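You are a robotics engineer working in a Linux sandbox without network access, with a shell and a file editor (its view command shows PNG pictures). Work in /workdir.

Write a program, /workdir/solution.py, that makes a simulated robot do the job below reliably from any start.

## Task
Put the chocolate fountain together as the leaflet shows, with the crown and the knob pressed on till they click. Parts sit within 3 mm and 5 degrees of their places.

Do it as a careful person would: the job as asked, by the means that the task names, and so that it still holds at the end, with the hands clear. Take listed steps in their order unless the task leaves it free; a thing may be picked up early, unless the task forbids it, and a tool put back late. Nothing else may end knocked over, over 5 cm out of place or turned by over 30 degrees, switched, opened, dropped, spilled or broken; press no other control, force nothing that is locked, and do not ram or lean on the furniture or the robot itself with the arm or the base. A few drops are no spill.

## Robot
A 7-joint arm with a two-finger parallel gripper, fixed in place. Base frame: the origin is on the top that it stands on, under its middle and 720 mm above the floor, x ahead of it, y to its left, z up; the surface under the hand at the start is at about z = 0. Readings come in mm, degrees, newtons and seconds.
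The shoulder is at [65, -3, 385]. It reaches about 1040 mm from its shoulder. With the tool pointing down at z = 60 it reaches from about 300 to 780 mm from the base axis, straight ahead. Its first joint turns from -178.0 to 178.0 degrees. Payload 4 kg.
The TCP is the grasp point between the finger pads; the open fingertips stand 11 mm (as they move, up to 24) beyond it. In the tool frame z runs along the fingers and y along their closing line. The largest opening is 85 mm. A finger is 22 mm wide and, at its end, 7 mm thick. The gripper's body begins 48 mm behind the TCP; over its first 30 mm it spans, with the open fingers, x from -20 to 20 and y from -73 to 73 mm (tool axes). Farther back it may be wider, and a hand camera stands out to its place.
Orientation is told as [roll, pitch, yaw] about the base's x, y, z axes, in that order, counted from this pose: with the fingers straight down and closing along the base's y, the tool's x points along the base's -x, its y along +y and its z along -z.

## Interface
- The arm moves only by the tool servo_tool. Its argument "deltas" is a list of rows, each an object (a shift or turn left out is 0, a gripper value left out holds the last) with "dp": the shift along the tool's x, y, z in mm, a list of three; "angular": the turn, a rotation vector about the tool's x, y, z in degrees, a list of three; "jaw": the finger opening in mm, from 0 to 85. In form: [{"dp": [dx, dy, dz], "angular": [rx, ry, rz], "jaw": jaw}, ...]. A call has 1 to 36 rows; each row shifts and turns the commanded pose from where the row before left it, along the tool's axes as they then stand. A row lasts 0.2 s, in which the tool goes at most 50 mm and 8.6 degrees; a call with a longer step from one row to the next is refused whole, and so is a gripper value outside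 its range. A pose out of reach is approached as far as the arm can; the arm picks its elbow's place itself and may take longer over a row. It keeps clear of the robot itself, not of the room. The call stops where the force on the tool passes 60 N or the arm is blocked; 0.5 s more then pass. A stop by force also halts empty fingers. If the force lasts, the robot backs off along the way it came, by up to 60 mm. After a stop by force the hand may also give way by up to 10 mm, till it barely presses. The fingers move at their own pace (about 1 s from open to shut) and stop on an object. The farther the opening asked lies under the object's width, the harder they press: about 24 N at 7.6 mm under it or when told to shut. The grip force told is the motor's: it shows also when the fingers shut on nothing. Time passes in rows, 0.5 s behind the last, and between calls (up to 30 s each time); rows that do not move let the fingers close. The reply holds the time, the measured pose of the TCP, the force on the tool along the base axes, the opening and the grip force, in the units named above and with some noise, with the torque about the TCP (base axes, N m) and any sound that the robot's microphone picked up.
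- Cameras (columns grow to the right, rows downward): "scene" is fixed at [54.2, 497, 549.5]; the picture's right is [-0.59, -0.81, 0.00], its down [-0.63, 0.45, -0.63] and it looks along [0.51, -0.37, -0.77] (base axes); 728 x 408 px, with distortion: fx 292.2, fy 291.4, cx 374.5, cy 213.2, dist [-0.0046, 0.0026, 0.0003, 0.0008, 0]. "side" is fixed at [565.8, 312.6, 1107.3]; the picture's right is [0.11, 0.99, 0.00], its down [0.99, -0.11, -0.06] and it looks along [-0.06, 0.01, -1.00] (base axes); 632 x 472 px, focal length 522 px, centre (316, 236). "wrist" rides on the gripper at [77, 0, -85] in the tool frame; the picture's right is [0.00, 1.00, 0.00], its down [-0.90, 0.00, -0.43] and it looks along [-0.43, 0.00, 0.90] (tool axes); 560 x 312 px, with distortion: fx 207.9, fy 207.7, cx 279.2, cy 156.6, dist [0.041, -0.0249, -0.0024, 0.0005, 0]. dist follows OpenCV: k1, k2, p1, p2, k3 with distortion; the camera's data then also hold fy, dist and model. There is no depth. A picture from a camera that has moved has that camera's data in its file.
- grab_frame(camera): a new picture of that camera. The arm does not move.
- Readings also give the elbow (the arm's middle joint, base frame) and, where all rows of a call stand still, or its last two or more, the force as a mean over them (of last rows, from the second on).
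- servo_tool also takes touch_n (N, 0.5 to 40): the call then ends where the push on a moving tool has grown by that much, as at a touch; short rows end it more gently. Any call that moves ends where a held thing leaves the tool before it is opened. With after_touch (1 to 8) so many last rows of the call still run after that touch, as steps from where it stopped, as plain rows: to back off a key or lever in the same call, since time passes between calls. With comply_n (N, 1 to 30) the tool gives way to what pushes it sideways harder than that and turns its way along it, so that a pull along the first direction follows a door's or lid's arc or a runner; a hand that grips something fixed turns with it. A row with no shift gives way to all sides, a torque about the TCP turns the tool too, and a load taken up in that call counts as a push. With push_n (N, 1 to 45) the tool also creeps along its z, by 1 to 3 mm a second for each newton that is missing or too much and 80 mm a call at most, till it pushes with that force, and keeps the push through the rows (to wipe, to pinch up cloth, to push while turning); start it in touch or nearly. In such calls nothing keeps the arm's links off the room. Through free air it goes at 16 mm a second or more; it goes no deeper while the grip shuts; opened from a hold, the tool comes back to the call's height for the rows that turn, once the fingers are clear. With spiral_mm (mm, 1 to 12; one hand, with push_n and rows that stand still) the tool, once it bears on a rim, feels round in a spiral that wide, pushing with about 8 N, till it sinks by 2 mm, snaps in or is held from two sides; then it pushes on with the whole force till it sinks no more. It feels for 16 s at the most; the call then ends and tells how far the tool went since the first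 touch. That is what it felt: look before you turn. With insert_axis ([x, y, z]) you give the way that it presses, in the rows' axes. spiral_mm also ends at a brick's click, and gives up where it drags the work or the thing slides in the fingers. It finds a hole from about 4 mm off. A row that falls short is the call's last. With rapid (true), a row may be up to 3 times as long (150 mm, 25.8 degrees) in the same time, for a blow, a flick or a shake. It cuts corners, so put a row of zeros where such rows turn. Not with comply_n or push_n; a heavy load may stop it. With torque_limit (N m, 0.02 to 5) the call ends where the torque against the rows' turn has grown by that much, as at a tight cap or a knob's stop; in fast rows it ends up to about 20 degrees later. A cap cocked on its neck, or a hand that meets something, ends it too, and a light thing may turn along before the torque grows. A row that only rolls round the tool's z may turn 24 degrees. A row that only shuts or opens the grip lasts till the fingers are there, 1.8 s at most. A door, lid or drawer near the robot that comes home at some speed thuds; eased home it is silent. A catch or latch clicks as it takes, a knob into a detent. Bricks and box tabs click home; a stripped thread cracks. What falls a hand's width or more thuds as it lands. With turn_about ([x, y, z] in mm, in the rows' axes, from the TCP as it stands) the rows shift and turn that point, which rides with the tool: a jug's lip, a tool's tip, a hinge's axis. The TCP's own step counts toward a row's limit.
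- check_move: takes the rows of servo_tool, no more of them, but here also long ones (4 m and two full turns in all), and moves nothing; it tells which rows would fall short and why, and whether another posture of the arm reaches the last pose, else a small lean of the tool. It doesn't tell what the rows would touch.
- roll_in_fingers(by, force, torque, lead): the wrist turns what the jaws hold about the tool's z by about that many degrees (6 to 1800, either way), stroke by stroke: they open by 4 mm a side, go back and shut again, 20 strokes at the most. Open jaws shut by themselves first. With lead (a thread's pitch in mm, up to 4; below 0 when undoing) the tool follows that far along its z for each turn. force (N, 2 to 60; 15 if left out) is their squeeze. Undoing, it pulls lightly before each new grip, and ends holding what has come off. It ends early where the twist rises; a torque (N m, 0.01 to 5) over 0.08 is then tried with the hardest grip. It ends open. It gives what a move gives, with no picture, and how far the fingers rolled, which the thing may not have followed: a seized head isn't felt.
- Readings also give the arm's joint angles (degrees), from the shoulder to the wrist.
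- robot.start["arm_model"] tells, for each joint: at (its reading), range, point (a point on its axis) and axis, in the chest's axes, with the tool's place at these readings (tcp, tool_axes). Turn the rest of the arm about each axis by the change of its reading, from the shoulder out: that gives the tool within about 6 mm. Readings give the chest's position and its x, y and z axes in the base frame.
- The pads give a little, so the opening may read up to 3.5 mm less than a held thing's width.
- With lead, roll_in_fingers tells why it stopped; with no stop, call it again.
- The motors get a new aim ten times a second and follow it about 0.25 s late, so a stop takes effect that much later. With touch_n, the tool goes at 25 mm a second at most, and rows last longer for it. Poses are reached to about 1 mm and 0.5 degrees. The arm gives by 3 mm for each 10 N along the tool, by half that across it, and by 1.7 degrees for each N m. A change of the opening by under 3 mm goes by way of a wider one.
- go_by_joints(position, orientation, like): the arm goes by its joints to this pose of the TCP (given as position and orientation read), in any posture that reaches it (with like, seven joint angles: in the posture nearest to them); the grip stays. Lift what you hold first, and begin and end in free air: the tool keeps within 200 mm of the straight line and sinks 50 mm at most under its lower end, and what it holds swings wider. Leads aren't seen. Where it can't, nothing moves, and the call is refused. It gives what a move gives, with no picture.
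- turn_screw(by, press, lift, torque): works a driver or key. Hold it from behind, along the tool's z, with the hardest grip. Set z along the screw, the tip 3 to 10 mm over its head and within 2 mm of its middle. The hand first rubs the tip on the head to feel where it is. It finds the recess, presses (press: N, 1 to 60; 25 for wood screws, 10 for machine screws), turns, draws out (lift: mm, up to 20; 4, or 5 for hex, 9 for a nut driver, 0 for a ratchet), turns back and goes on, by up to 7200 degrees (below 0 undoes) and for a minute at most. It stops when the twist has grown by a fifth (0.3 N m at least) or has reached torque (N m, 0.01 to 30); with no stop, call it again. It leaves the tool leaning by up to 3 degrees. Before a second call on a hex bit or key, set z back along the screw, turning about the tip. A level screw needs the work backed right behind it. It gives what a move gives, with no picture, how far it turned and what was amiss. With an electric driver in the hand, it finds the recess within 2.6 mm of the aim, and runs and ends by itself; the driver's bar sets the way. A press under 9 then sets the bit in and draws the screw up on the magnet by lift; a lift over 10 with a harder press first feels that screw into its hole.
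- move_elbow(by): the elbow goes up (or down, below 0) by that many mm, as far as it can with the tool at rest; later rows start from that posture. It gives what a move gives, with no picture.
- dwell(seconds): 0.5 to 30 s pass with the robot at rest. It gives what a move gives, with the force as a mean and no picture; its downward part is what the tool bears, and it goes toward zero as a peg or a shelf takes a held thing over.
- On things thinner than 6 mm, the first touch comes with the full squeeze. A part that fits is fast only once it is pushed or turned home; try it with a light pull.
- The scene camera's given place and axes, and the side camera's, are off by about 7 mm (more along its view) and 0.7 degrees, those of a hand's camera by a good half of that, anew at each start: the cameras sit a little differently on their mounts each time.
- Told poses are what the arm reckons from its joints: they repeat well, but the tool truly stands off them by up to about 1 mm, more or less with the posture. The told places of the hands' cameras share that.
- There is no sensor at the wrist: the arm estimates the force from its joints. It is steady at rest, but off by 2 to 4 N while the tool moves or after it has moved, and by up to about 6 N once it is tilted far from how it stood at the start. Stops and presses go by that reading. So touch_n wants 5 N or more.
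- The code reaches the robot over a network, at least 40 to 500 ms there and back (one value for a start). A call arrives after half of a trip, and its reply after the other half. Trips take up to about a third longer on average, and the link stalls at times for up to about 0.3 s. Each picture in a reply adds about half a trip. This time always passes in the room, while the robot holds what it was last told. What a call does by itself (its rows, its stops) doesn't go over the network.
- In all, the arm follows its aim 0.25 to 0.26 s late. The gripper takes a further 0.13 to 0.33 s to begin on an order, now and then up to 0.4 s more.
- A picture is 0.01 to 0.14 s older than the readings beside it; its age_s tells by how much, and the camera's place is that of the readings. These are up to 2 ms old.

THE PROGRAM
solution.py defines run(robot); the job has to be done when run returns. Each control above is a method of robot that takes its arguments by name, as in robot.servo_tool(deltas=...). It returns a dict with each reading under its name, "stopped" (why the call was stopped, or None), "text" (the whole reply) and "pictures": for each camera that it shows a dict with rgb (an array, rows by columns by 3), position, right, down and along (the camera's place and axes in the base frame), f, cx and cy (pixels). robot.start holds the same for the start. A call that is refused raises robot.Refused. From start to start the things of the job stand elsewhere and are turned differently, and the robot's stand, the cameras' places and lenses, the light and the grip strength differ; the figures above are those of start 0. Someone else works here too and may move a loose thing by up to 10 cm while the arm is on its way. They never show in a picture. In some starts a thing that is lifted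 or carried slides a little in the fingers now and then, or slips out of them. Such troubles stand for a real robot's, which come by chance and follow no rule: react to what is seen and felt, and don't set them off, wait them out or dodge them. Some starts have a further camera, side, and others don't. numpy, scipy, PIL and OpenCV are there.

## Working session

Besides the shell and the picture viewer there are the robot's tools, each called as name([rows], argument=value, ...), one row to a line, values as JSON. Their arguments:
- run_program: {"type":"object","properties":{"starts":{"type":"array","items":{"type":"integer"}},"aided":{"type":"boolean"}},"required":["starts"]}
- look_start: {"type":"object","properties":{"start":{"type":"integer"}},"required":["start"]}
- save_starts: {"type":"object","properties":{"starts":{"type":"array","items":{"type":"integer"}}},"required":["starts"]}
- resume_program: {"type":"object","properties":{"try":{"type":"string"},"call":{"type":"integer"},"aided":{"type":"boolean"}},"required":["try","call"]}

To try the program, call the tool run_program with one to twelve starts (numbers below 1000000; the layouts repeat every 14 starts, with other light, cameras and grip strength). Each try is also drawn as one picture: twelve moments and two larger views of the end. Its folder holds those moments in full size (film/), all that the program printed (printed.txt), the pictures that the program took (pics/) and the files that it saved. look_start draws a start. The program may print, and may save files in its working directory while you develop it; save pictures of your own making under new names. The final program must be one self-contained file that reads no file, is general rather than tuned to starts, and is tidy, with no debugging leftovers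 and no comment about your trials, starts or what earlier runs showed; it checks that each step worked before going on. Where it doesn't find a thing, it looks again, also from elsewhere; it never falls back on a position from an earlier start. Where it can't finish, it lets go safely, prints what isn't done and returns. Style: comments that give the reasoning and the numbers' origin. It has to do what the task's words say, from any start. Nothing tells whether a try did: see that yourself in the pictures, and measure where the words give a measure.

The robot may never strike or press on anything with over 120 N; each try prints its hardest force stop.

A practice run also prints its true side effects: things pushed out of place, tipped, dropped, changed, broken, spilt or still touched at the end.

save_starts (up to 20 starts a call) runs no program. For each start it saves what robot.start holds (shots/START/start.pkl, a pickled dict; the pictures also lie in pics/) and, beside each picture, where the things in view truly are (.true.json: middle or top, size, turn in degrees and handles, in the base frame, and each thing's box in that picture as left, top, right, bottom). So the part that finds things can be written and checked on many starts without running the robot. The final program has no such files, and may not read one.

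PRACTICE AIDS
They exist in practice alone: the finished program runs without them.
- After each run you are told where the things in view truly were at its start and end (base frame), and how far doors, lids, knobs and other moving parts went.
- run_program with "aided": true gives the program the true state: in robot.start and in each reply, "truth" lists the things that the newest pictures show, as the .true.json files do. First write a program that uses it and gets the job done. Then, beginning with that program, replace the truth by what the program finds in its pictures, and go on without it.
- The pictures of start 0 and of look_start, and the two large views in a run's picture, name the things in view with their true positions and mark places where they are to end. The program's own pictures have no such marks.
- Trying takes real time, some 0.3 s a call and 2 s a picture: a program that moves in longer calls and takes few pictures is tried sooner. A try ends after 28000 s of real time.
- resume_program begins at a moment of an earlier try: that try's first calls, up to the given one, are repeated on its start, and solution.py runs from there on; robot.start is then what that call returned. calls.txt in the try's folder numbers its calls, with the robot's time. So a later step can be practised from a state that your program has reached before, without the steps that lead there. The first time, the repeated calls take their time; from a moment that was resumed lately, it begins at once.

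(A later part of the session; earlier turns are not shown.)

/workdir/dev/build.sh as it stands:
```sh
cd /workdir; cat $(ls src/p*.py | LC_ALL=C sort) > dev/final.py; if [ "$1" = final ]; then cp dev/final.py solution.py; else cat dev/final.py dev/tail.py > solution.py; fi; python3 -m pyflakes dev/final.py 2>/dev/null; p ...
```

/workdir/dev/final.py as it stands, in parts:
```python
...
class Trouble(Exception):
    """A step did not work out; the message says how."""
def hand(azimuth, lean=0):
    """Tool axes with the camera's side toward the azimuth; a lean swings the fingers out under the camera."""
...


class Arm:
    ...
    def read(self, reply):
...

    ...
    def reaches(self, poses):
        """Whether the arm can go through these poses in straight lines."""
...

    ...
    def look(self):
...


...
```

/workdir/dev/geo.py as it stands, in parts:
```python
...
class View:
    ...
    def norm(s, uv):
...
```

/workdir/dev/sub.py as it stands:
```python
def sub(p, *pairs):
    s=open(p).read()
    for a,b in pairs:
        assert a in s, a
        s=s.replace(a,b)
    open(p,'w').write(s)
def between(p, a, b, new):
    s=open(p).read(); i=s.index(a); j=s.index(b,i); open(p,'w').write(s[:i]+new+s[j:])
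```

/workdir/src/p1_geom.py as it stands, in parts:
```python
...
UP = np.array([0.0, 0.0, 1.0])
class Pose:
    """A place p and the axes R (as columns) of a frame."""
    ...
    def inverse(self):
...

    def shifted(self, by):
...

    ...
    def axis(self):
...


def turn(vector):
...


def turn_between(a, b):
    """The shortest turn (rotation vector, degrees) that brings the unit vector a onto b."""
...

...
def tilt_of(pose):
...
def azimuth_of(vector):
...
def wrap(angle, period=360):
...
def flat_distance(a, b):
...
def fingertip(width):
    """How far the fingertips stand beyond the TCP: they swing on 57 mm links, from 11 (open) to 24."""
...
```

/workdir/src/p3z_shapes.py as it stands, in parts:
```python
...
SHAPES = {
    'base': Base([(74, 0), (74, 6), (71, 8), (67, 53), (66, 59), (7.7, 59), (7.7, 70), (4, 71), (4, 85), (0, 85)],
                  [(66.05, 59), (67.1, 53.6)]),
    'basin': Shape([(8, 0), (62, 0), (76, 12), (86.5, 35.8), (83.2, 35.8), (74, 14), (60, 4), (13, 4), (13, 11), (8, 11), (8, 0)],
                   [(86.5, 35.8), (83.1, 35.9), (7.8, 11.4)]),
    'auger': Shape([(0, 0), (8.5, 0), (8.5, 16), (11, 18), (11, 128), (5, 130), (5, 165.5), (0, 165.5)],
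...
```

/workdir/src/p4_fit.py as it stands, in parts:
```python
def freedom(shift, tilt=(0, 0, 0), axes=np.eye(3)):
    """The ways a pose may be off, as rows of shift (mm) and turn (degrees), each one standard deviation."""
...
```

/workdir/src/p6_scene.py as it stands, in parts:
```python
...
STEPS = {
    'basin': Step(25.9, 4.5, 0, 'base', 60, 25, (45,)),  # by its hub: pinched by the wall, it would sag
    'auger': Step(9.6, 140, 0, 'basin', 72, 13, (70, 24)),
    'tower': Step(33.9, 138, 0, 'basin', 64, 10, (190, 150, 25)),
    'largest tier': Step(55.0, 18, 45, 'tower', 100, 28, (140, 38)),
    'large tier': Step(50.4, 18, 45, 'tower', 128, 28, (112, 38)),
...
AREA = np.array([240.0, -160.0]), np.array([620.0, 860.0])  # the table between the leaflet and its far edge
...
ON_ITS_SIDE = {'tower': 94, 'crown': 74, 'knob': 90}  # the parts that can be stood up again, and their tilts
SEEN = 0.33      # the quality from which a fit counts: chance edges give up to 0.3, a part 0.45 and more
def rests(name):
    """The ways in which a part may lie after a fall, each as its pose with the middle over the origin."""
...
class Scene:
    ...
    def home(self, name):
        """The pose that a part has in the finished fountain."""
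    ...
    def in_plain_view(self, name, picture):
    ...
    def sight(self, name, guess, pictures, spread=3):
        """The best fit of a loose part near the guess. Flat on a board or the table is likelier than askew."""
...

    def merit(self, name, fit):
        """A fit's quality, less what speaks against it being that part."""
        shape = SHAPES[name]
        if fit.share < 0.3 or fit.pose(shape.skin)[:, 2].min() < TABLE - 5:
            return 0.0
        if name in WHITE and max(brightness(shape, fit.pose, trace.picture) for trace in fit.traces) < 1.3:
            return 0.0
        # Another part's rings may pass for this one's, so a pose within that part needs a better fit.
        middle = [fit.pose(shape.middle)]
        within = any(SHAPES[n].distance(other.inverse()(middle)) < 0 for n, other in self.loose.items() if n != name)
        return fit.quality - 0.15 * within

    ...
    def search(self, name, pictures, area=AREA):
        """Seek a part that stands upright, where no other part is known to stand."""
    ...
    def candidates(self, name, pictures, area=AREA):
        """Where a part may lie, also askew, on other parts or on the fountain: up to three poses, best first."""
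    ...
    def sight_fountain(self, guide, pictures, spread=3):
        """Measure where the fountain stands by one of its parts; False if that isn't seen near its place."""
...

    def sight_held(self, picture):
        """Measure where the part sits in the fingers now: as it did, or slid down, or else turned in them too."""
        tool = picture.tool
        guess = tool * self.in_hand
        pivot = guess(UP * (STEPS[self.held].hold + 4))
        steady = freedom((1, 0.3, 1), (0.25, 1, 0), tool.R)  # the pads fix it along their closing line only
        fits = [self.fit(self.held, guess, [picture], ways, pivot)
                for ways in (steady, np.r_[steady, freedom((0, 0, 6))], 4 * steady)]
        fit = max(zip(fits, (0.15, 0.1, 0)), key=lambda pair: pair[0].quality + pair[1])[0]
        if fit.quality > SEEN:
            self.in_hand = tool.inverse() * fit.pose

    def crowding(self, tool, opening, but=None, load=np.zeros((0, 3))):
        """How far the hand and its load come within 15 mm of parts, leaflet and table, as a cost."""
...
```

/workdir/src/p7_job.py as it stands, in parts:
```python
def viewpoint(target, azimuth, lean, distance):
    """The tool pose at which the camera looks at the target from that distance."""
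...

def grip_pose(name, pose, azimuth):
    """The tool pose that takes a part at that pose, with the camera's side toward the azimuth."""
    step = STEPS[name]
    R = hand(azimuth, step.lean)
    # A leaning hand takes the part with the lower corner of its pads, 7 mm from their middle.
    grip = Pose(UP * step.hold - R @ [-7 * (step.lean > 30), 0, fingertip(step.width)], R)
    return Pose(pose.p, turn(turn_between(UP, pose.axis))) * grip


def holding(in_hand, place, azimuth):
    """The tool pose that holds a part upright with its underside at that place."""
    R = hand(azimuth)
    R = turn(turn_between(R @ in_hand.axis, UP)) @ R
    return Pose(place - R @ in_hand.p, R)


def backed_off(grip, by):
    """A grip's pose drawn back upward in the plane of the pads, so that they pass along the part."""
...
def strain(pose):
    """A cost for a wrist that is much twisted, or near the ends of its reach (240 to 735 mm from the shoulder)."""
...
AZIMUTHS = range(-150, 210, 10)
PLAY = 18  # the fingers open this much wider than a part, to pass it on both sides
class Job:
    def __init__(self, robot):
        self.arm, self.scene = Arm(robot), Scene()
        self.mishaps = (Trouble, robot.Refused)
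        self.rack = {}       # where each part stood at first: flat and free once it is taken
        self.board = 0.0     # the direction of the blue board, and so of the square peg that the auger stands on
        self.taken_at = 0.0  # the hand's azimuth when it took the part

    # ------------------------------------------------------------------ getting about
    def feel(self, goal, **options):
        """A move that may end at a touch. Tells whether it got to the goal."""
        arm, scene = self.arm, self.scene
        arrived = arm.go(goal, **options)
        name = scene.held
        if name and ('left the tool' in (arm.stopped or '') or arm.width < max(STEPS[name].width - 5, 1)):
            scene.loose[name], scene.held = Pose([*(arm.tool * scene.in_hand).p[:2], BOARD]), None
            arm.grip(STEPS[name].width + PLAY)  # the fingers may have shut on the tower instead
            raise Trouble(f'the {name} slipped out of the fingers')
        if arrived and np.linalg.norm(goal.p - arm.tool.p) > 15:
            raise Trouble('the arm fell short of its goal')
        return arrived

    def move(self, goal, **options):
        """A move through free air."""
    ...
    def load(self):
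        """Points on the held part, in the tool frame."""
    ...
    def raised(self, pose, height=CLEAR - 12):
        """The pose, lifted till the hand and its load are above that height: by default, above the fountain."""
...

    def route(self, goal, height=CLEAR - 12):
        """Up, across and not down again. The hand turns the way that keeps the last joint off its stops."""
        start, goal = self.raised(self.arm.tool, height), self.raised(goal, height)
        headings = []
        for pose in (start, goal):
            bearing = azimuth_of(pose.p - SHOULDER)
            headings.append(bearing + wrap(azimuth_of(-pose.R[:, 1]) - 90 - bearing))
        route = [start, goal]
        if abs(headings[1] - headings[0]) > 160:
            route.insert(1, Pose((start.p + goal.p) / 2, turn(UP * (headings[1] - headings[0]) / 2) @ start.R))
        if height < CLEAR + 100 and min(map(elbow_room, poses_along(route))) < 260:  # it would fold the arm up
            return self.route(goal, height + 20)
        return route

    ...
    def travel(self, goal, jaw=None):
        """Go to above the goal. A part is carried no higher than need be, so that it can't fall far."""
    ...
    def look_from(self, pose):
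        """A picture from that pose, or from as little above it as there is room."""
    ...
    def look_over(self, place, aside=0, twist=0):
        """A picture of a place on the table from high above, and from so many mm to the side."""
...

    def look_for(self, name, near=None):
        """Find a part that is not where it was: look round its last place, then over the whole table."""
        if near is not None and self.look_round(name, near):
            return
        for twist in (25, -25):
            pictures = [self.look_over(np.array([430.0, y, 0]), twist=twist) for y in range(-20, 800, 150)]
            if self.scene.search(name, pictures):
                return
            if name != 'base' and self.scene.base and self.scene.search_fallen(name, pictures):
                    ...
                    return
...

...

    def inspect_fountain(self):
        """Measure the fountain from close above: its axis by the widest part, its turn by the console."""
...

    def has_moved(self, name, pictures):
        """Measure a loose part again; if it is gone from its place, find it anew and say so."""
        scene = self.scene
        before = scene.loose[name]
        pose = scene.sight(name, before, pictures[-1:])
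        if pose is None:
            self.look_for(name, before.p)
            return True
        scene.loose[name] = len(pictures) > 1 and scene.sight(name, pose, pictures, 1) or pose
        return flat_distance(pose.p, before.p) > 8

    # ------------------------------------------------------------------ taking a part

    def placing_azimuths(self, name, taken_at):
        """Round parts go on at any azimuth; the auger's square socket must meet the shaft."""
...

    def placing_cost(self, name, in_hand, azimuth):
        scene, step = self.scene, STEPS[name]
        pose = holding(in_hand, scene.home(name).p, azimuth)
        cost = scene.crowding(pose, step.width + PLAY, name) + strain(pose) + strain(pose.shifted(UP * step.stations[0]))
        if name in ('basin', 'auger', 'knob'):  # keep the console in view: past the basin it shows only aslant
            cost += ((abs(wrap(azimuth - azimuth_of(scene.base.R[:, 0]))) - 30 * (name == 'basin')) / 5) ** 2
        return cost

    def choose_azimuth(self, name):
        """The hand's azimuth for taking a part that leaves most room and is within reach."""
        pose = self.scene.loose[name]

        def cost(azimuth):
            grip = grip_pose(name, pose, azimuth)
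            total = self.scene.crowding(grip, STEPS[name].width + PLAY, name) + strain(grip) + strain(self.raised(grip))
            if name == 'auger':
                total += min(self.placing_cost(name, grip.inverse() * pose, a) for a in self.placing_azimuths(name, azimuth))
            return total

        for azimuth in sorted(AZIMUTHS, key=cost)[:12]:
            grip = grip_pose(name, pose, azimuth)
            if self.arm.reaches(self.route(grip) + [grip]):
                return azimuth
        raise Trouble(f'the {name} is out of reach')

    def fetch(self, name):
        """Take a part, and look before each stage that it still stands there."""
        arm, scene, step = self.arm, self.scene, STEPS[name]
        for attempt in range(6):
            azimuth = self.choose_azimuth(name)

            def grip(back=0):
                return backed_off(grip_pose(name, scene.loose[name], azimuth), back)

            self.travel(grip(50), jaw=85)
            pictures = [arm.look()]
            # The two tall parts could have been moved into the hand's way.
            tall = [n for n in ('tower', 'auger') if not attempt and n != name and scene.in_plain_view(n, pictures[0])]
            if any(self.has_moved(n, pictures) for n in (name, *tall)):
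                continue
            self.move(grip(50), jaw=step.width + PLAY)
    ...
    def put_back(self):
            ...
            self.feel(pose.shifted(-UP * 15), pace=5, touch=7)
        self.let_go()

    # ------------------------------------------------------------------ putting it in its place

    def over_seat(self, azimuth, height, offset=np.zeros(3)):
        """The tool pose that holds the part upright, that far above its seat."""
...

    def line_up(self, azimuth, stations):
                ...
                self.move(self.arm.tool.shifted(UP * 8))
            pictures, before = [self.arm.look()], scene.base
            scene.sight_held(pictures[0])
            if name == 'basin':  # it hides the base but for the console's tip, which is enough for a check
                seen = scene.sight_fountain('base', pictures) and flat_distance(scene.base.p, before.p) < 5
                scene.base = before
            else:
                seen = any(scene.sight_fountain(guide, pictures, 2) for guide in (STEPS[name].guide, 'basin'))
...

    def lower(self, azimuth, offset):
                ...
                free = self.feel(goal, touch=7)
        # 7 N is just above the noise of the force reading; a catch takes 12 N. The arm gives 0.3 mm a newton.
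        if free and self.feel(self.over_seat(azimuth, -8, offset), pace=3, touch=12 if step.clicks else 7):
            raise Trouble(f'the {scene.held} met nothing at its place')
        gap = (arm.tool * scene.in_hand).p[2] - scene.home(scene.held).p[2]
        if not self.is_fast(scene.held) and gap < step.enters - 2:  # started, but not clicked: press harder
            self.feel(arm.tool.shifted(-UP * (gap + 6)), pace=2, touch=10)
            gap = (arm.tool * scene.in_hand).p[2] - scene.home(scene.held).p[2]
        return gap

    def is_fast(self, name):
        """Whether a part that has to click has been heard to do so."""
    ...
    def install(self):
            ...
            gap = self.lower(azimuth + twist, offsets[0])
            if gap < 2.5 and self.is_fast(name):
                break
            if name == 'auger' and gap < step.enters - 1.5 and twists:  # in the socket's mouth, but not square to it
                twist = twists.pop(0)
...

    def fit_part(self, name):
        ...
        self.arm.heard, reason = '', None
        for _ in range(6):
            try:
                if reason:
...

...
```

```bash
cd /workdir && grep -n -A16 'def sight(self' runs/015_start38/solution.py; grep -h -B1 LOOK_FOR runs/01[245]*/log.txt | grep -v '^--' | cut -c1-170 | tail -60
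```

```text
639:    def sight(self, name, guess, pictures, spread=3):
640-        """A loose part's pose near the guess, or None. Flat on a board or the table is likelier than askew."""
641-        fits = [self.fit(name, Pose([*guess.p[:2], z]), pictures, freedom((spread, spread, 0.5))) for z in (BOARD, TABLE)]
642-        fits.append(self.fit(name, guess, pictures, freedom((spread, spread, 4), (3, 3, 0), guess.R)))
643-        best = max(zip(fits, (0.1, 0.07, 0)), key=lambda pair: pair[0].quality + pair[1])[0]
644-        return best.pose if best.quality > SEEN and best.share > 0.3 else None
645-
646-    def vacant(self, name, pose):
647-        return all(flat_distance(pose.p, other.p) > SHAPES[name].radius + SHAPES[n].radius - 10
648-                   for n, other in self.things().items() if n != name and (name != 'base' or n in self.loose))
649-
650-    def search(self, name, pictures, area=AREA):
651-        """Seek a part that stands upright, where no other part is known to stand."""
652-        if name == 'base':
653-            return self.search_base(pictures, area)
654-        shape = SHAPES[name]
655-        found = [pose for _, pose in scan(shape, Pose(UP * BOARD), pictures, *area, slack=1) if self.vacant(name, pose)]
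      fit base [538] q0.76 n60 sh0.31 [348.0 334.1 -0.7] tilt[0.0 0.0] d[0.1 0.0 -0.0] yaw-7.7 TRUE[348.4 337.0] z[0.0, 85.0] yaw-9.0 tilt0
LOOK_FOR knob
      fit base [630] q0.72 n60 sh0.31 [348.4 335.1 -0.7] tilt[0.0 0.0] d[0.0 -0.0 -0.0] yaw-8.1 TRUE[348.4 337.0] z[0.0, 85.0] yaw-9.0 tilt0
LOOK_FOR knob
      fit base [730] q0.74 n60 sh0.31 [348.3 334.8 -0.8] tilt[0.0 0.0] d[0.0 0.0 -0.1] yaw-8.0 TRUE[348.4 337.0] z[0.0, 85.0] yaw-9.0 tilt0
LOOK_FOR knob
      fit base [99] q0.76 n187 sh1.00 [351.6 409.8 -0.5] tilt[0.0 0.0] d[0.0 -0.0 0.2] yaw-20.2 TRUE[351.9 409.9] z[0.0, 85.0] yaw-20.0 tilt0
LOOK_FOR basin
      fit base [163] q0.77 n187 sh1.00 [351.9 409.9 -0.4] tilt[0.0 0.0] d[0.0 -0.0 0.3] yaw-20.2 TRUE[351.9 409.9] z[0.0, 85.0] yaw-20.0 tilt0
LOOK_FOR basin
      fit base [239] q0.79 n187 sh1.00 [351.8 409.5 -0.5] tilt[0.0 0.0] d[0.0 0.0 0.2] yaw-20.1 TRUE[351.9 409.9] z[0.0, 85.0] yaw-20.0 tilt0
LOOK_FOR basin
      fit base [316] q0.78 n188 sh1.00 [351.6 409.8 -0.5] tilt[0.0 0.0] d[-0.0 0.0 0.2] yaw-20.1 TRUE[351.9 409.9] z[0.0, 85.0] yaw-20.0 tilt0
LOOK_FOR basin
      fit base [392] q0.77 n187 sh1.00 [351.9 409.8 -0.5] tilt[0.0 0.0] d[0.0 0.0 0.2] yaw-20.1 TRUE[351.9 409.9] z[0.0, 85.0] yaw-20.0 tilt0
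LOOK_FOR basin
      fit base [322] q0.68 n60 sh0.31 [353.6 337.5 -0.8] tilt[0.0 0.0] d[-0.0 0.0 -0.1] yaw-2.5 TRUE[352.0 336.7] z[0.0, 85.0] yaw-3.0 tilt0
LOOK_FOR knob
      fit small tier [155] q0.19 n280 sh1.00 [467.5 592.7 8.3] tilt[0.7 -0.5] d[2.9 0.3 0.2] TRUE[447.0 650.0] z[9.0, 34.0] yaw0.0 tilt0
LOOK_FOR small tier
      fit base [172] q0.75 n60 sh0.31 [378.3 409.1 -0.7] tilt[0.0 0.0] d[-0.1 0.0 0.0] yaw-14.2 TRUE[377.0 409.7] z[0.0, 85.0] yaw-14.0 tilt0
LOOK_FOR small tier
      fit base [46] q0.67 n167 sh0.89 [373.6 329.3 -0.8] tilt[0.0 0.0] d[-0.0 0.1 -0.1] yaw30.6 TRUE[374.3 330.0] z[0.0, 85.0] yaw30.0 tilt0
LOOK_FOR basin
      fit base [78] q0.73 n167 sh0.89 [373.3 329.2 -0.9] tilt[0.0 0.0] d[-0.0 0.0 -0.2] yaw30.6 TRUE[374.3 330.0] z[0.0, 85.0] yaw30.0 tilt0
LOOK_FOR basin
      fit base [111] q0.71 n167 sh0.89 [373.2 329.9 -0.8] tilt[0.0 0.0] d[0.0 0.0 -0.1] yaw30.4 TRUE[374.3 330.0] z[0.0, 85.0] yaw30.0 tilt0
LOOK_FOR basin
      fit base [143] q0.71 n167 sh0.89 [373.2 329.6 -0.8] tilt[0.0 0.0] d[-0.0 -0.0 -0.1] yaw30.4 TRUE[374.3 330.0] z[0.0, 85.0] yaw30.0 tilt0
LOOK_FOR basin
      fit base [175] q0.69 n167 sh0.89 [373.4 329.6 -0.8] tilt[0.0 0.0] d[-0.0 0.0 -0.1] yaw30.5 TRUE[374.3 330.0] z[0.0, 85.0] yaw30.0 tilt0
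LOOK_FOR basin
      fit smallest tier [8, 12] q0.20 n204 sh1.00 [494.9 376.8 8.6] tilt[0.0 -0.8] d[-0.1 -2.2 0.6] TRUE[324.0 710.0] z[9.0, 34.0] yaw3.0 tilt0
LOOK_FOR smallest tier
      fit basin [46] q0.13 n163 sh0.81 [363.5 54.2 8.0] tilt[1.8 -1.8] d[-0.3 0.5 0.0] TRUE[347.0 29.0] z[9.0, 45.0] yaw0.0 tilt0
LOOK_FOR basin
      fit small tier [181] q0.30 n153 sh1.00 [476.3 567.3 6.1] tilt[2.7 -0.7] d[-2.1 0.3 -1.9] TRUE[480.0 567.0] z[9.0, 34.0] yaw3.0 tilt0
LOOK_FOR small tier
      fit small tier [190] q0.40 n147 sh1.00 [480.7 564.3 -4.7] tilt[-2.9 5.7] d[0.6 -2.1 -4.2] TRUE[480.0 567.0] z[9.0, 34.0] yaw3.0 tilt0
LOOK_FOR small tier
      fit small tier [212] q0.34 n147 sh1.00 [480.4 564.1 -6.1] tilt[1.7 0.6] d[2.2 -2.2 -5.4] TRUE[480.0 567.0] z[9.0, 34.0] yaw3.0 tilt0
LOOK_FOR small tier
      fit small tier [234] q0.33 n153 sh1.00 [477.8 567.7 10.6] tilt[0.8 -1.7] d[-1.0 0.3 2.5] TRUE[480.0 567.0] z[9.0, 34.0] yaw3.0 tilt0
LOOK_FOR small tier
      fit knob [224] q0.12 n50 sh1.00 [498.6 169.8 8.9] tilt[0.1 -0.4] d[0.1 -1.1 0.9] TRUE[456.0 143.0] z[9.0, 28.0] yaw10.0 tilt0
LOOK_FOR knob
      fit base [136] q0.87 n60 sh0.31 [412.2 342.2 -0.8] tilt[0.0 0.0] d[-0.2 -0.1 -0.1] yaw14.3 TRUE[411.0 342.3] z[0.0, 85.0] yaw14.0 tilt0
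LOOK_FOR large tier
      fit smallest tier [197] q0.13 n246 sh1.00 [335.8 747.4 11.1] tilt[-0.8 1.4] d[-2.6 -4.0 3.0] TRUE[329.0 712.0] z[9.0, 34.0] yaw0.0 tilt0
LOOK_FOR smallest tier
      fit base [244] q0.76 n60 sh0.31 [412.5 342.4 -0.8] tilt[0.0 0.0] d[-0.1 -0.0 -0.1] yaw14.3 TRUE[411.0 342.3] z[0.0, 85.0] yaw14.0 tilt0
LOOK_FOR crown
      fit base [277] q0.91 n60 sh0.31 [411.3 343.1 -0.6] tilt[0.0 0.0] d[0.2 0.0 0.1] yaw14.0 TRUE[411.0 342.3] z[0.0, 85.0] yaw14.0 tilt0
LOOK_FOR crown
      fit crown [287] q0.00 n0 sh0.00 [459.9 302.2 25.7] tilt[-26.3 23.4] d[0.0 0.0 0.0] TRUE[502.0 82.0] z[-2.0, 78.0] yaw-89.0 tilt109
LOOK_FOR crown
      fit base [320] q0.85 n60 sh0.31 [410.9 343.0 -0.6] tilt[0.0 0.0] d[0.2 0.0 0.1] yaw14.0 TRUE[411.0 342.3] z[0.0, 85.0] yaw14.0 tilt0
LOOK_FOR crown
      fit base [360] q0.82 n60 sh0.31 [411.2 342.9 -0.6] tilt[0.0 0.0] d[0.2 0.0 0.1] yaw13.9 TRUE[411.0 342.3] z[0.0, 85.0] yaw14.0 tilt0
LOOK_FOR crown
```

```bash
cd /workdir && for f in runs/01[45]*/log.txt; do awk '/TAKEN basin/{f=1} f&&/fit base/{print FILENAME, $0; f=0}' $f | cut -c6-170; done; echo; cat dev/slides.py | head -20; grep -ho '[a-z]-\?[0-9]* (slid [0-9]*) [a-z]' runs/01[245]*/printed.txt | sort | uniq -c; cat runs/01[245]*/printed.txt | grep -a 'slid' | cut -c1-150
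```

```text
014_start13/log.txt       fit base [119] q0.71 n125 sh0.66 [352.2 337.7 -0.5] tilt[0.0 0.0] d[-0.5 -0.7 0.2] yaw-2.6 TRUE[352.0 336.7] z[0.0, 85.0] yaw-3.0 tilt0
014_start14/log.txt       fit base [98] q0.57 n123 sh0.65 [347.6 335.6 -0.8] tilt[0.0 0.0] d[-1.0 -0.1 -0.1] yaw-8.6 TRUE[348.4 337.0] z[0.0, 85.0] yaw-9.0 tilt0
014_start2/log.txt       fit base [86] q0.70 n119 sh0.63 [389.1 356.3 -0.8] tilt[0.0 0.0] d[-0.7 0.0 -0.1] yaw-18.8 TRUE[389.7 356.4] z[0.0, 85.0] yaw-19.0 tilt0
015_start13/log.txt       fit base [42] q0.86 n22 sh0.12 [352.5 336.9 -0.7] tilt[0.0 0.0] d[-0.2 -1.2 -0.0] yaw-2.7 TRUE[352.0 336.7] z[0.0, 85.0] yaw-3.0 tilt0
015_start32/log.txt       fit base [43] q0.84 n19 sh0.10 [383.0 381.0 -0.6] tilt[0.0 0.0] d[-1.5 1.6 0.1] yaw-30.2 TRUE[384.0 378.5] z[0.0, 85.0] yaw-29.0 tilt0
015_start33/log.txt       fit base [42] q0.92 n8 sh0.04 [352.5 410.3 -0.7] tilt[0.0 0.0] d[0.4 -0.3 0.0] yaw-20.2 TRUE[351.9 409.9] z[0.0, 85.0] yaw-20.0 tilt0
015_start34/log.txt       fit base [42] q0.94 n21 sh0.11 [377.7 408.0 -0.7] tilt[0.0 0.0] d[0.3 -1.2 -0.0] yaw-14.0 TRUE[377.0 409.7] z[0.0, 85.0] yaw-14.0 tilt0
015_start35/log.txt       fit base [46] q0.67 n167 sh0.89 [373.6 329.2 -0.9] tilt[0.0 0.0] d[0.2 -0.7 -0.2] yaw30.6 TRUE[374.3 330.0] z[0.0, 85.0] yaw30.0 tilt0
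015_start35/log.txt       fit base [67] q0.00 n0 sh0.00 [373.6 329.3 -0.7] tilt[0.0 0.0] d[0.0 0.0 0.0] yaw30.6 TRUE[374.3 330.0] z[0.0, 85.0] yaw30.0 tilt0
015_start35/log.txt       fit base [100] q0.00 n0 sh0.00 [373.3 329.2 -0.7] tilt[0.0 0.0] d[0.0 0.0 0.0] yaw30.6 TRUE[374.3 330.0] z[0.0, 85.0] yaw30.0 tilt0
015_start35/log.txt       fit base [132] q0.32 n5 sh0.03 [372.3 329.5 -0.7] tilt[0.0 0.0] d[-0.9 -0.4 -0.0] yaw30.2 TRUE[374.3 330.0] z[0.0, 85.0] yaw30.0 tilt0
015_start35/log.txt       fit base [164] q0.00 n0 sh0.00 [373.2 329.6 -0.7] tilt[0.0 0.0] d[0.0 0.0 0.0] yaw30.4 TRUE[374.3 330.0] z[0.0, 85.0] yaw30.0 tilt0
015_start35/log.txt       fit base [196] q0.00 n0 sh0.00 [373.4 329.6 -0.7] tilt[0.0 0.0] d[0.0 0.0 0.0] yaw30.5 TRUE[374.3 330.0] z[0.0, 85.0] yaw30.0 tilt0
015_start36/log.txt       fit base [67] q0.66 n7 sh0.04 [391.5 358.8 -0.7] tilt[0.0 0.0] d[0.0 -0.1 0.0] yaw3.9 TRUE[392.1 358.8] z[0.0, 85.0] yaw4.0 tilt0
015_start37/log.txt       fit base [42] q0.82 n32 sh0.17 [353.7 327.9 -0.8] tilt[0.0 0.0] d[0.5 -0.9 -0.1] yaw17.5 TRUE[352.4 328.6] z[0.0, 85.0] yaw17.0 tilt0
015_start38/log.txt       fit base [42] q0.85 n15 sh0.08 [410.5 343.1 -0.6] tilt[0.0 0.0] d[-1.0 0.9 0.1] yaw13.8 TRUE[411.0 342.3] z[0.0, 85.0] yaw14.0 tilt0
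015_start39/log.txt       fit base [43] q0.83 n9 sh0.05 [359.5 378.2 -0.7] tilt[0.0 0.0] d[0.8 -0.5 -0.0] yaw-2.9 TRUE[359.0 376.7] z[0.0, 85.0] yaw-3.0 tilt0
015_start5/log.txt       fit base [42] q0.94 n19 sh0.10 [352.2 409.6 -0.7] tilt[0.0 0.0] d[0.5 -0.4 0.0] yaw-20.3 TRUE[351.9 409.9] z[0.0, 85.0] yaw-20.0 tilt0

exec(open('/workdir/dev/dv.py').read())
H={'basin':36,'auger':166,'tower':165,'crown':24,'knob':19}
for d in sys.argv[1:]:
    meta=pickle.load(open(d+'/meta.pkl','rb')); out=[]; ref={}
    for m in meta:
        T={t['name']:t for t in m['truth']}; tool=Pose(*m['tool'])
        for n in TN:
            t=T.get(TN[n])
            if not t or n=='base' or n in m['built']: continue
            c=tool.inverse()(t['centre']); yaw=t['yaw']-azimuth_of(-tool.R[:,1])
            if m['held']!=n:
                if np.linalg.norm(c)<110: ref[n]=(c,yaw,m['w'])
            elif n in ref:
                dc=(c-ref[n][0])@tool.R.T; dy=wrap(yaw-ref[n][1])
                if abs(dc[2])>1.6 or np.hypot(*dc[:2])>2.8 or abs(dy)>4 or t['tilt']>2:
                    out.append(f"{n}#{m['n']} d{np.round(dc,1)} yaw{dy:.0f} tilt{t['tilt']} w{m['w']}")
    print(d, *out, sep='\n    ')
      1 b-0 (slid 4) a
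      3 b-1 (slid 3) a
      1 b0 (slid 7) a
      1 b1 (slid 5) a
      1 b14 (slid 4) b
      1 c0 (slid 4) k
      1 c1 (slid 3) k
      1 k11 (slid 4) k
      3 k12 (slid 3) k
      1 t-0 (slid 4) l
b1 (slid 5) a2 t0 l-0 l0 s0 s0 c0 (slid 4) k11 k12 k3 k12 k12 k3 k3 k12 k12 k11 (slid 4) k1 (slid 3) k13 k13 k12 k12 k12 k12 k12 k12 k12 (slid 3) k2 k
(slid 13) b14 (slid 4) b2 (slid 3) a-0 t-0 (slid 4) l1 l2 s2 s1 c1 (slid 3) k1 | calls 291 sim 483
b-1 (slid 3) a-0 t-0 l1 l0 s0 s0 c0 k0 k1 k-0 k1 k5 k1 k6 k1 k6 k1 k-2 | calls 366 sim 607
b-1 (slid 3) a-0 t0 l-0 l-0 s27 s0 s0 c1 k-1 | calls 253 sim 354
b0 (slid 7) a1 t0 l0 l1 s1 s1 c1 k-1 | calls 253 sim 378
b-1 (slid 3) a-0 t1 l1 l28 l0 s1 s0 c-0 k-1 | calls 338 sim 526
b-0 (slid 4) a0 t0 l1 l1 s0 s-0 | calls 392 sim 700
```

```bash
cd /workdir && cp src/p7_job.py dev/p7_old.py && cat > /tmp/e1.py <<'EOF'
exec(open('/workdir/dev/sub.py').read())
J='/workdir/src/p7_job.py'; S='/workdir/src/p6_scene.py'
between(J, 'def grip_pose(', 'def holding(', '''def has_fallen_over(pose):
    return tilt_of(pose) > 50


def ways_to_take(name, pose):
    """The hand's azimuth and lean for each way of taking a part, and a cost for the less good ones."""
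    if not has_fallen_over(pose):
        return [(azimuth, STEPS[name].lean, 0) for azimuth in AZIMUTHS]
    # Across its axis, and as nearly from its top end as the table allows: then it can be set down upright.
    tops = AZIMUTHS if tilt_of(pose) > 150 else [azimuth_of(pose.axis)]
    ways = (0, -25, 0), (180, 45, 0), (0, 0, 30), (180, 20, 30)
    return [(top + azimuth, lean, cost) for top in tops for azimuth, lean, cost in ways]


def grip_pose(name, pose, azimuth, lean):
    """The tool pose that takes a part at that pose, with the camera's side toward the azimuth."""
    step = STEPS[name]
    R = hand(azimuth, lean)
    if has_fallen_over(pose):  # by its middle, with the fingertips 2 mm past its axis
        return Pose(pose(SHAPES[name].middle) - R @ UP * (fingertip(step.width) - 2), R)
    # A leaning hand takes the part with the lower corner of its pads, 7 mm from their middle.
    grip = Pose(UP * step.hold - R @ [-7 * (lean > 30), 0, fingertip(step.width)], R)
    return Pose(pose.p, turn(turn_between(UP, pose.axis))) * grip


def opening_for(name, pose):
    """How wide the fingers open to pass a part on both sides."""
    return PLAY + (2 * SHAPES[name].radius if has_fallen_over(pose) else STEPS[name].width)


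''')
sub(J,
 ('''        self.taken_at = 0.0  # the hand's azimuth when it took the part
''', '''        self.taken_at = 0.0  # the hand's azimuth when it took the part,
        self.gripped = 0.0   # and the opening then
'''),
 ("arm.width < max(STEPS[name].width - 5, 1))", "arm.width < self.gripped - 5)"),
 ("arm.grip(STEPS[name].width + PLAY)  # the fingers", "arm.grip(self.gripped + PLAY)  # the fingers"),
)
between(J, '    def look_for(self', '    def inspect_fountain', '''    def look_closely(self, name):
        """Two pictures of a loose part, 90 mm apart and from 180 mm above it."""
        shape = SHAPES[name]
        middle, distance = self.scene.loose[name](shape.middle), 180 + shape.height / 2
        # At a lean of 25 degrees the camera looks straight down.
        poses = [viewpoint(middle, azimuth, lean, distance) for lean in (25, 0) for azimuth in AZIMUTHS]
        pose = min(poses, key=lambda p: self.effort(p, 85))
        return [self.look_from(pose.shifted(pose.R[:, 1] * aside)) for aside in (-45, 45)]

    def pick_out(self, name, pictures, area):
        """Seek a part in these far views, and go close to each likely place to make sure."""
        scene = self.scene
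        if name == 'base' or not self.rack:  # while the job hasn't begun, all parts stand upright
            return scene.search(name, pictures, area)
        best, pose, found = 0.38, scene.loose[name], False
        for scene.loose[name] in scene.candidates(name, pictures, area):
            fit = scene.sight_anyhow(name, self.look_closely(name))
            merit = scene.merit(name, fit)
            if merit > best:
                best, pose, found = merit, fit.pose, True
            if best > 0.55:
                break
        scene.loose[name] = pose
        return found

    def look_for(self, name, near=None):
        """Find a part that is not where it was: look round its last place, then over the whole table."""
        if near is not None:
            # Three views side by side, so that heights can be told. A part is moved or bounces 140 mm at most.
            pictures = [self.look_over(near, aside) for aside in (-110, 0, 110)]
            if self.pick_out(name, pictures, (near[:2] - 140, near[:2] + 140)):
                return
        for twist in (25, -25):
            pictures = [self.look_over(np.array([430.0, y, 0]), twist=twist) for y in range(-20, 800, 150)]
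            if self.pick_out(name, pictures, AREA):
                return
        raise Trouble(f'the {name} is nowhere to be seen')

''')
between(J, '    def has_moved(', '    # ------------------------------------------------------------------ taking', '''    def has_moved(self, name, pictures):
        """Measure a loose part again; if it is gone from its place, find it anew and say so."""
        scene = self.scene
        before = scene.loose[name]
        fit = scene.sight(name, before, pictures[-1:])
        if fit.quality < SEEN or fit.share < 0.3:
            self.look_for(name, before.p)
            return True
        scene.loose[name] = scene.sight(name, fit.pose, pictures, 1).pose if len(pictures) > 1 else fit.pose
        return flat_distance(fit.pose.p, before.p) > 8

''')
between(J, '    def placing_cost(', '    # ------------------------------------------------------------------ putting', '''    def placing_cost(self, name, in_hand, azimuth):
        scene, step = self.scene, STEPS[name]
        pose = holding(in_hand, scene.home(name).p, azimuth)
        cost = scene.crowding(pose, step.width + PLAY, name) + strain(pose) + strain(pose.shifted(UP * step.stations[0]))
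        if name in ('basin', 'auger', 'knob'):  # keep the console in view: past the basin it shows only aslant
            cost += ((abs(wrap(azimuth - azimuth_of(scene.base.R[:, 0]))) - 47 * (name == 'basin')) / 5) ** 2
        return cost

    def choose_way(self, name):
        """The hand's azimuth and lean for taking a part that leave most room and are within reach."""
        pose = self.scene.loose[name]

        def cost(way):
            azimuth, lean, total = way
            grip = grip_pose(name, pose, azimuth, lean)
            if name == 'auger':
                total += min(self.placing_cost(name, grip.inverse() * pose, a) for a in self.placing_azimuths(name, azimuth))
            return total + self.effort(grip, opening_for(name, pose), name)

        for azimuth, lean, _ in sorted(ways_to_take(name, pose), key=cost)[:12]:
            grip = grip_pose(name, pose, azimuth, lean)
            if self.arm.reaches(self.route(grip) + [grip]):
                return azimuth, lean
        raise Trouble(f'the {name} is out of reach')

    def fetch(self, name):
        """Take a part, and look before each stage that it still stands there."""
        arm, scene = self.arm, self.scene
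        for attempt in range(6):
            azimuth, lean = self.choose_way(name)
            opening, fallen = opening_for(name, scene.loose[name]), has_fallen_over(scene.loose[name])

            def grip(back=0):
                return backed_off(grip_pose(name, scene.loose[name], azimuth, lean), back)

            self.travel(grip(50), jaw=85)
            # Only the two tall parts could have been moved into the hand's way down.
            tall = [n for n in ('tower', 'auger') if n in scene.loose and (n == name or not attempt)]
            pictures = [arm.look()] if tall else []
            if any((n == name or scene.in_plain_view(n, pictures[0])) and self.has_moved(n, pictures) for n in tall):
                continue
            self.move(grip(50), jaw=opening)
            pictures = [arm.look()]
            if self.has_moved(name, pictures):
                continue
            if not (self.feel(grip(12), pace=10, touch=10) and self.feel(grip(), pace=5, touch=10)):
                self.move(backed_off(arm.tool, 30))
                continue
            pictures.append(arm.look())
            if self.has_moved(name, pictures):
                continue
            if np.linalg.norm(grip().p - arm.tool.p) > 1.2:
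                self.feel(grip(), pace=3, touch=10)
            arm.grip(0)
            if abs(arm.width + PLAY - opening) > (15 if fallen else 2.5):
                arm.grip(opening)
                continue
            in_hand = arm.tool.inverse() * scene.loose[name]
            in_hand.p[1] = grip().inverse()(scene.loose.pop(name).p)[1]  # the fingers have pushed it to their middle
            scene.held, scene.in_hand, self.taken_at, self.gripped = name, in_hand, azimuth, arm.width
            self.move(arm.tool.shifted(UP * 25), pace=8)
            if fallen:
                raise Trouble(f'the {name} had fallen over')
            return
        raise Trouble(f'the {name} could not be gripped')

    def let_go(self):
        """Let go of a part that stands on something, and draw the hand back."""
        arm, scene, name = self.arm, self.scene, self.scene.held
        scene.loose[name], scene.held = arm.tool * scene.in_hand, None
        self.move(arm.tool.shifted(UP * 2.5))  # take the load off, so that the fingers don't drag the part
        arm.grip(self.gripped + PLAY)
        self.move(backed_off(arm.tool, 60), pace=15)

    def put_back(self):
        """Set the held part down where it stood at first, as upright as the table lets the hand lean."""
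        scene = self.scene
        if STEPS[scene.held].clicks and self.is_fast(scene.held):  # lifting it would take the fountain apart
            return self.let_go()
        lean = np.clip(np.degrees(np.arctan2(scene.in_hand.axis[0], -scene.in_hand.axis[2])), -35, 55)
        poses = []
        for azimuth in AZIMUTHS:
            points = self.load() @ hand(azimuth, lean).T
            poses.append(Pose(self.rack[scene.held].p - [*points.mean(0)[:2], points[:, 2].min()], hand(azimuth, lean)))
        pose = min(poses, key=lambda p: self.effort(p, self.gripped + PLAY))
        self.travel(pose.shifted(UP * 45))
        if self.feel(pose.shifted(UP * 45), pace=25, touch=10):
            self.feel(pose.shifted(-UP * 15), pace=5, touch=7)
        self.let_go()

''')
sub(J,
 ('''    def route(self, goal''', '''    def effort(self, pose, opening, but=None):
        """A cost for a pose of the hand that is cramped, or hard to reach."""
        return self.scene.crowding(pose, opening, but) + strain(pose) + strain(self.raised(pose))

    def route(self, goal'''),
 ('''            pictures, before = [self.arm.look()], scene.base
''', '''            pictures = [self.arm.look()]
'''),
 ('''            if name == 'basin':  # it hides the base but for the console's tip, which is enough for a check
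                seen = scene.sight_fountain('base', pictures) and flat_distance(scene.base.p, before.p) < 5
                scene.base = before
''', '''            if name == 'basin':  # it hides the base but for the console's tip, which is enough for a check
                seen = not scene.console_is_gone(pictures)
'''),
 ('''        # 7 N is just above the noise of the force reading; a catch takes 12 N. The arm gives 0.3 mm a newton.
        if free and self.feel(self.over_seat(azimuth, -8, offset), pace=3, touch=12 if step.clicks else 7):
            raise Trouble(f'the {scene.held} met nothing at its place')
        gap = (arm.tool * scene.in_hand).p[2] - scene.home(scene.held).p[2]
        if not self.is_fast(scene.held) and gap < step.enters - 2:  # started, but not clicked: press harder
            self.feel(arm.tool.shifted(-UP * (gap + 6)), pace=2, touch=10)
            gap = (arm.tool * scene.in_hand).p[2] - scene.home(scene.held).p[2]
        return gap
''', '''        # 7 N is just above the noise of the force reading; 12 N overcome a catch. The arm gives 0.3 mm a newton.
        if free:
            self.feel(self.over_seat(azimuth, -8, offset), pace=3, touch=12 if step.clicks else 7)
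        if step.clicks and self.is_fast(scene.held):
            return 0.0
        gap = (arm.tool * scene.in_hand).p[2] - scene.home(scene.held).p[2]
        if gap < -6 and not arm.stopped:
            raise Trouble(f'the {scene.held} met nothing at its place')
        return gap

    def press_home(self, name, azimuth):
        """Press a part that has started on its catch with the fingertips, as it may slide in a grip."""
        shape = SHAPES[name]
        opening = 44 if name == 'crown' else 0  # on the crown's rim, which is 48 to 54 across
        top = Pose(self.scene.home(name)(UP * (shape.height + fingertip(opening))), hand(azimuth))
        self.travel(top.shifted(UP * 20), jaw=opening)
        self.move(top.shifted(UP * 20), pace=25)
        for force in (20, 35):
            if not self.is_fast(name):
                self.feel(top.shifted(-UP * force * 0.4), pace=2, touch=force)
        self.move(top.shifted(UP * 30), pace=15)
        self.arm.grip(85)
'''),
 ('''            if gap < 2.5 and self.is_fast(name):
                break
''', '''            if gap < (step.enters - 4 if step.clicks else 2.5):
                break
'''),
 ('''        self.let_go()
        fit = scene.fit(name, scene.home(name)''', '''        self.let_go()
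        if not self.is_fast(name):
            self.press_home(name, azimuth)
        fit = scene.fit(name, scene.home(name)'''),
 ('for _ in range(6):\n            try:', 'for _ in range(8):\n            try:'),
)
sub(S,
 ('''    def merit(self, name, fit):''', '''    def sight_anyhow(self, name, pictures):
        """The best fit at a loose part's place in close pictures. From afar, its tilt may have been mistaken."""
        shape, guess = SHAPES[name], self.loose[name]
        poses = [guess]
        if name in ON_ITS_SIDE and shape.height < 40:
            poses += [rest.shifted(guess(shape.middle) * [1, 1, 0]) for rest in rests(name) if tilt_of(rest) % 17 or rest.p[2] < 5]
        fits = [self.sight(name, pose, pictures, 5) for pose in poses]
        return max(fits, key=lambda fit: self.merit(name, fit))

    def merit(self, name, fit):'''),
 ('''    def sight_held(self''', '''    def console_is_gone(self, pictures):
        """Whether enough of the console's place is in view to tell that it isn't there."""
        fit = self.fit('base', self.base, pictures, freedom((3, 3, 0.4), (0, 0, 2.5)))
        return fit.count >= 10 and (fit.quality < SEEN or flat_distance(fit.pose.p, self.base.p) > 5)

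    def sight_held(self'''),
)
EOF
python3 /tmp/e1.py && sed -i "s/^_wrap(Scene, 'search_fallen'.*/_wrap(Scene, 'candidates', lambda s, r, b, n, *a: (_q(False), _log('CANDIDATES', n, [_ps(p) for p in r], _tr(n))), lambda *a: _q(True))\n_wrap(Job, 'pick_out', lambda s, r, b, n, *a: _log('PICKED', n, r, _ps(s.scene.loose.get(n)), _tr(n)))\n_wrap(Job, 'press_home', None, lambda s, *a: _log('PRESS_HOME'))/" dev/tail.py && bash dev/build.sh
```

```text
1263 dev/final.py
```

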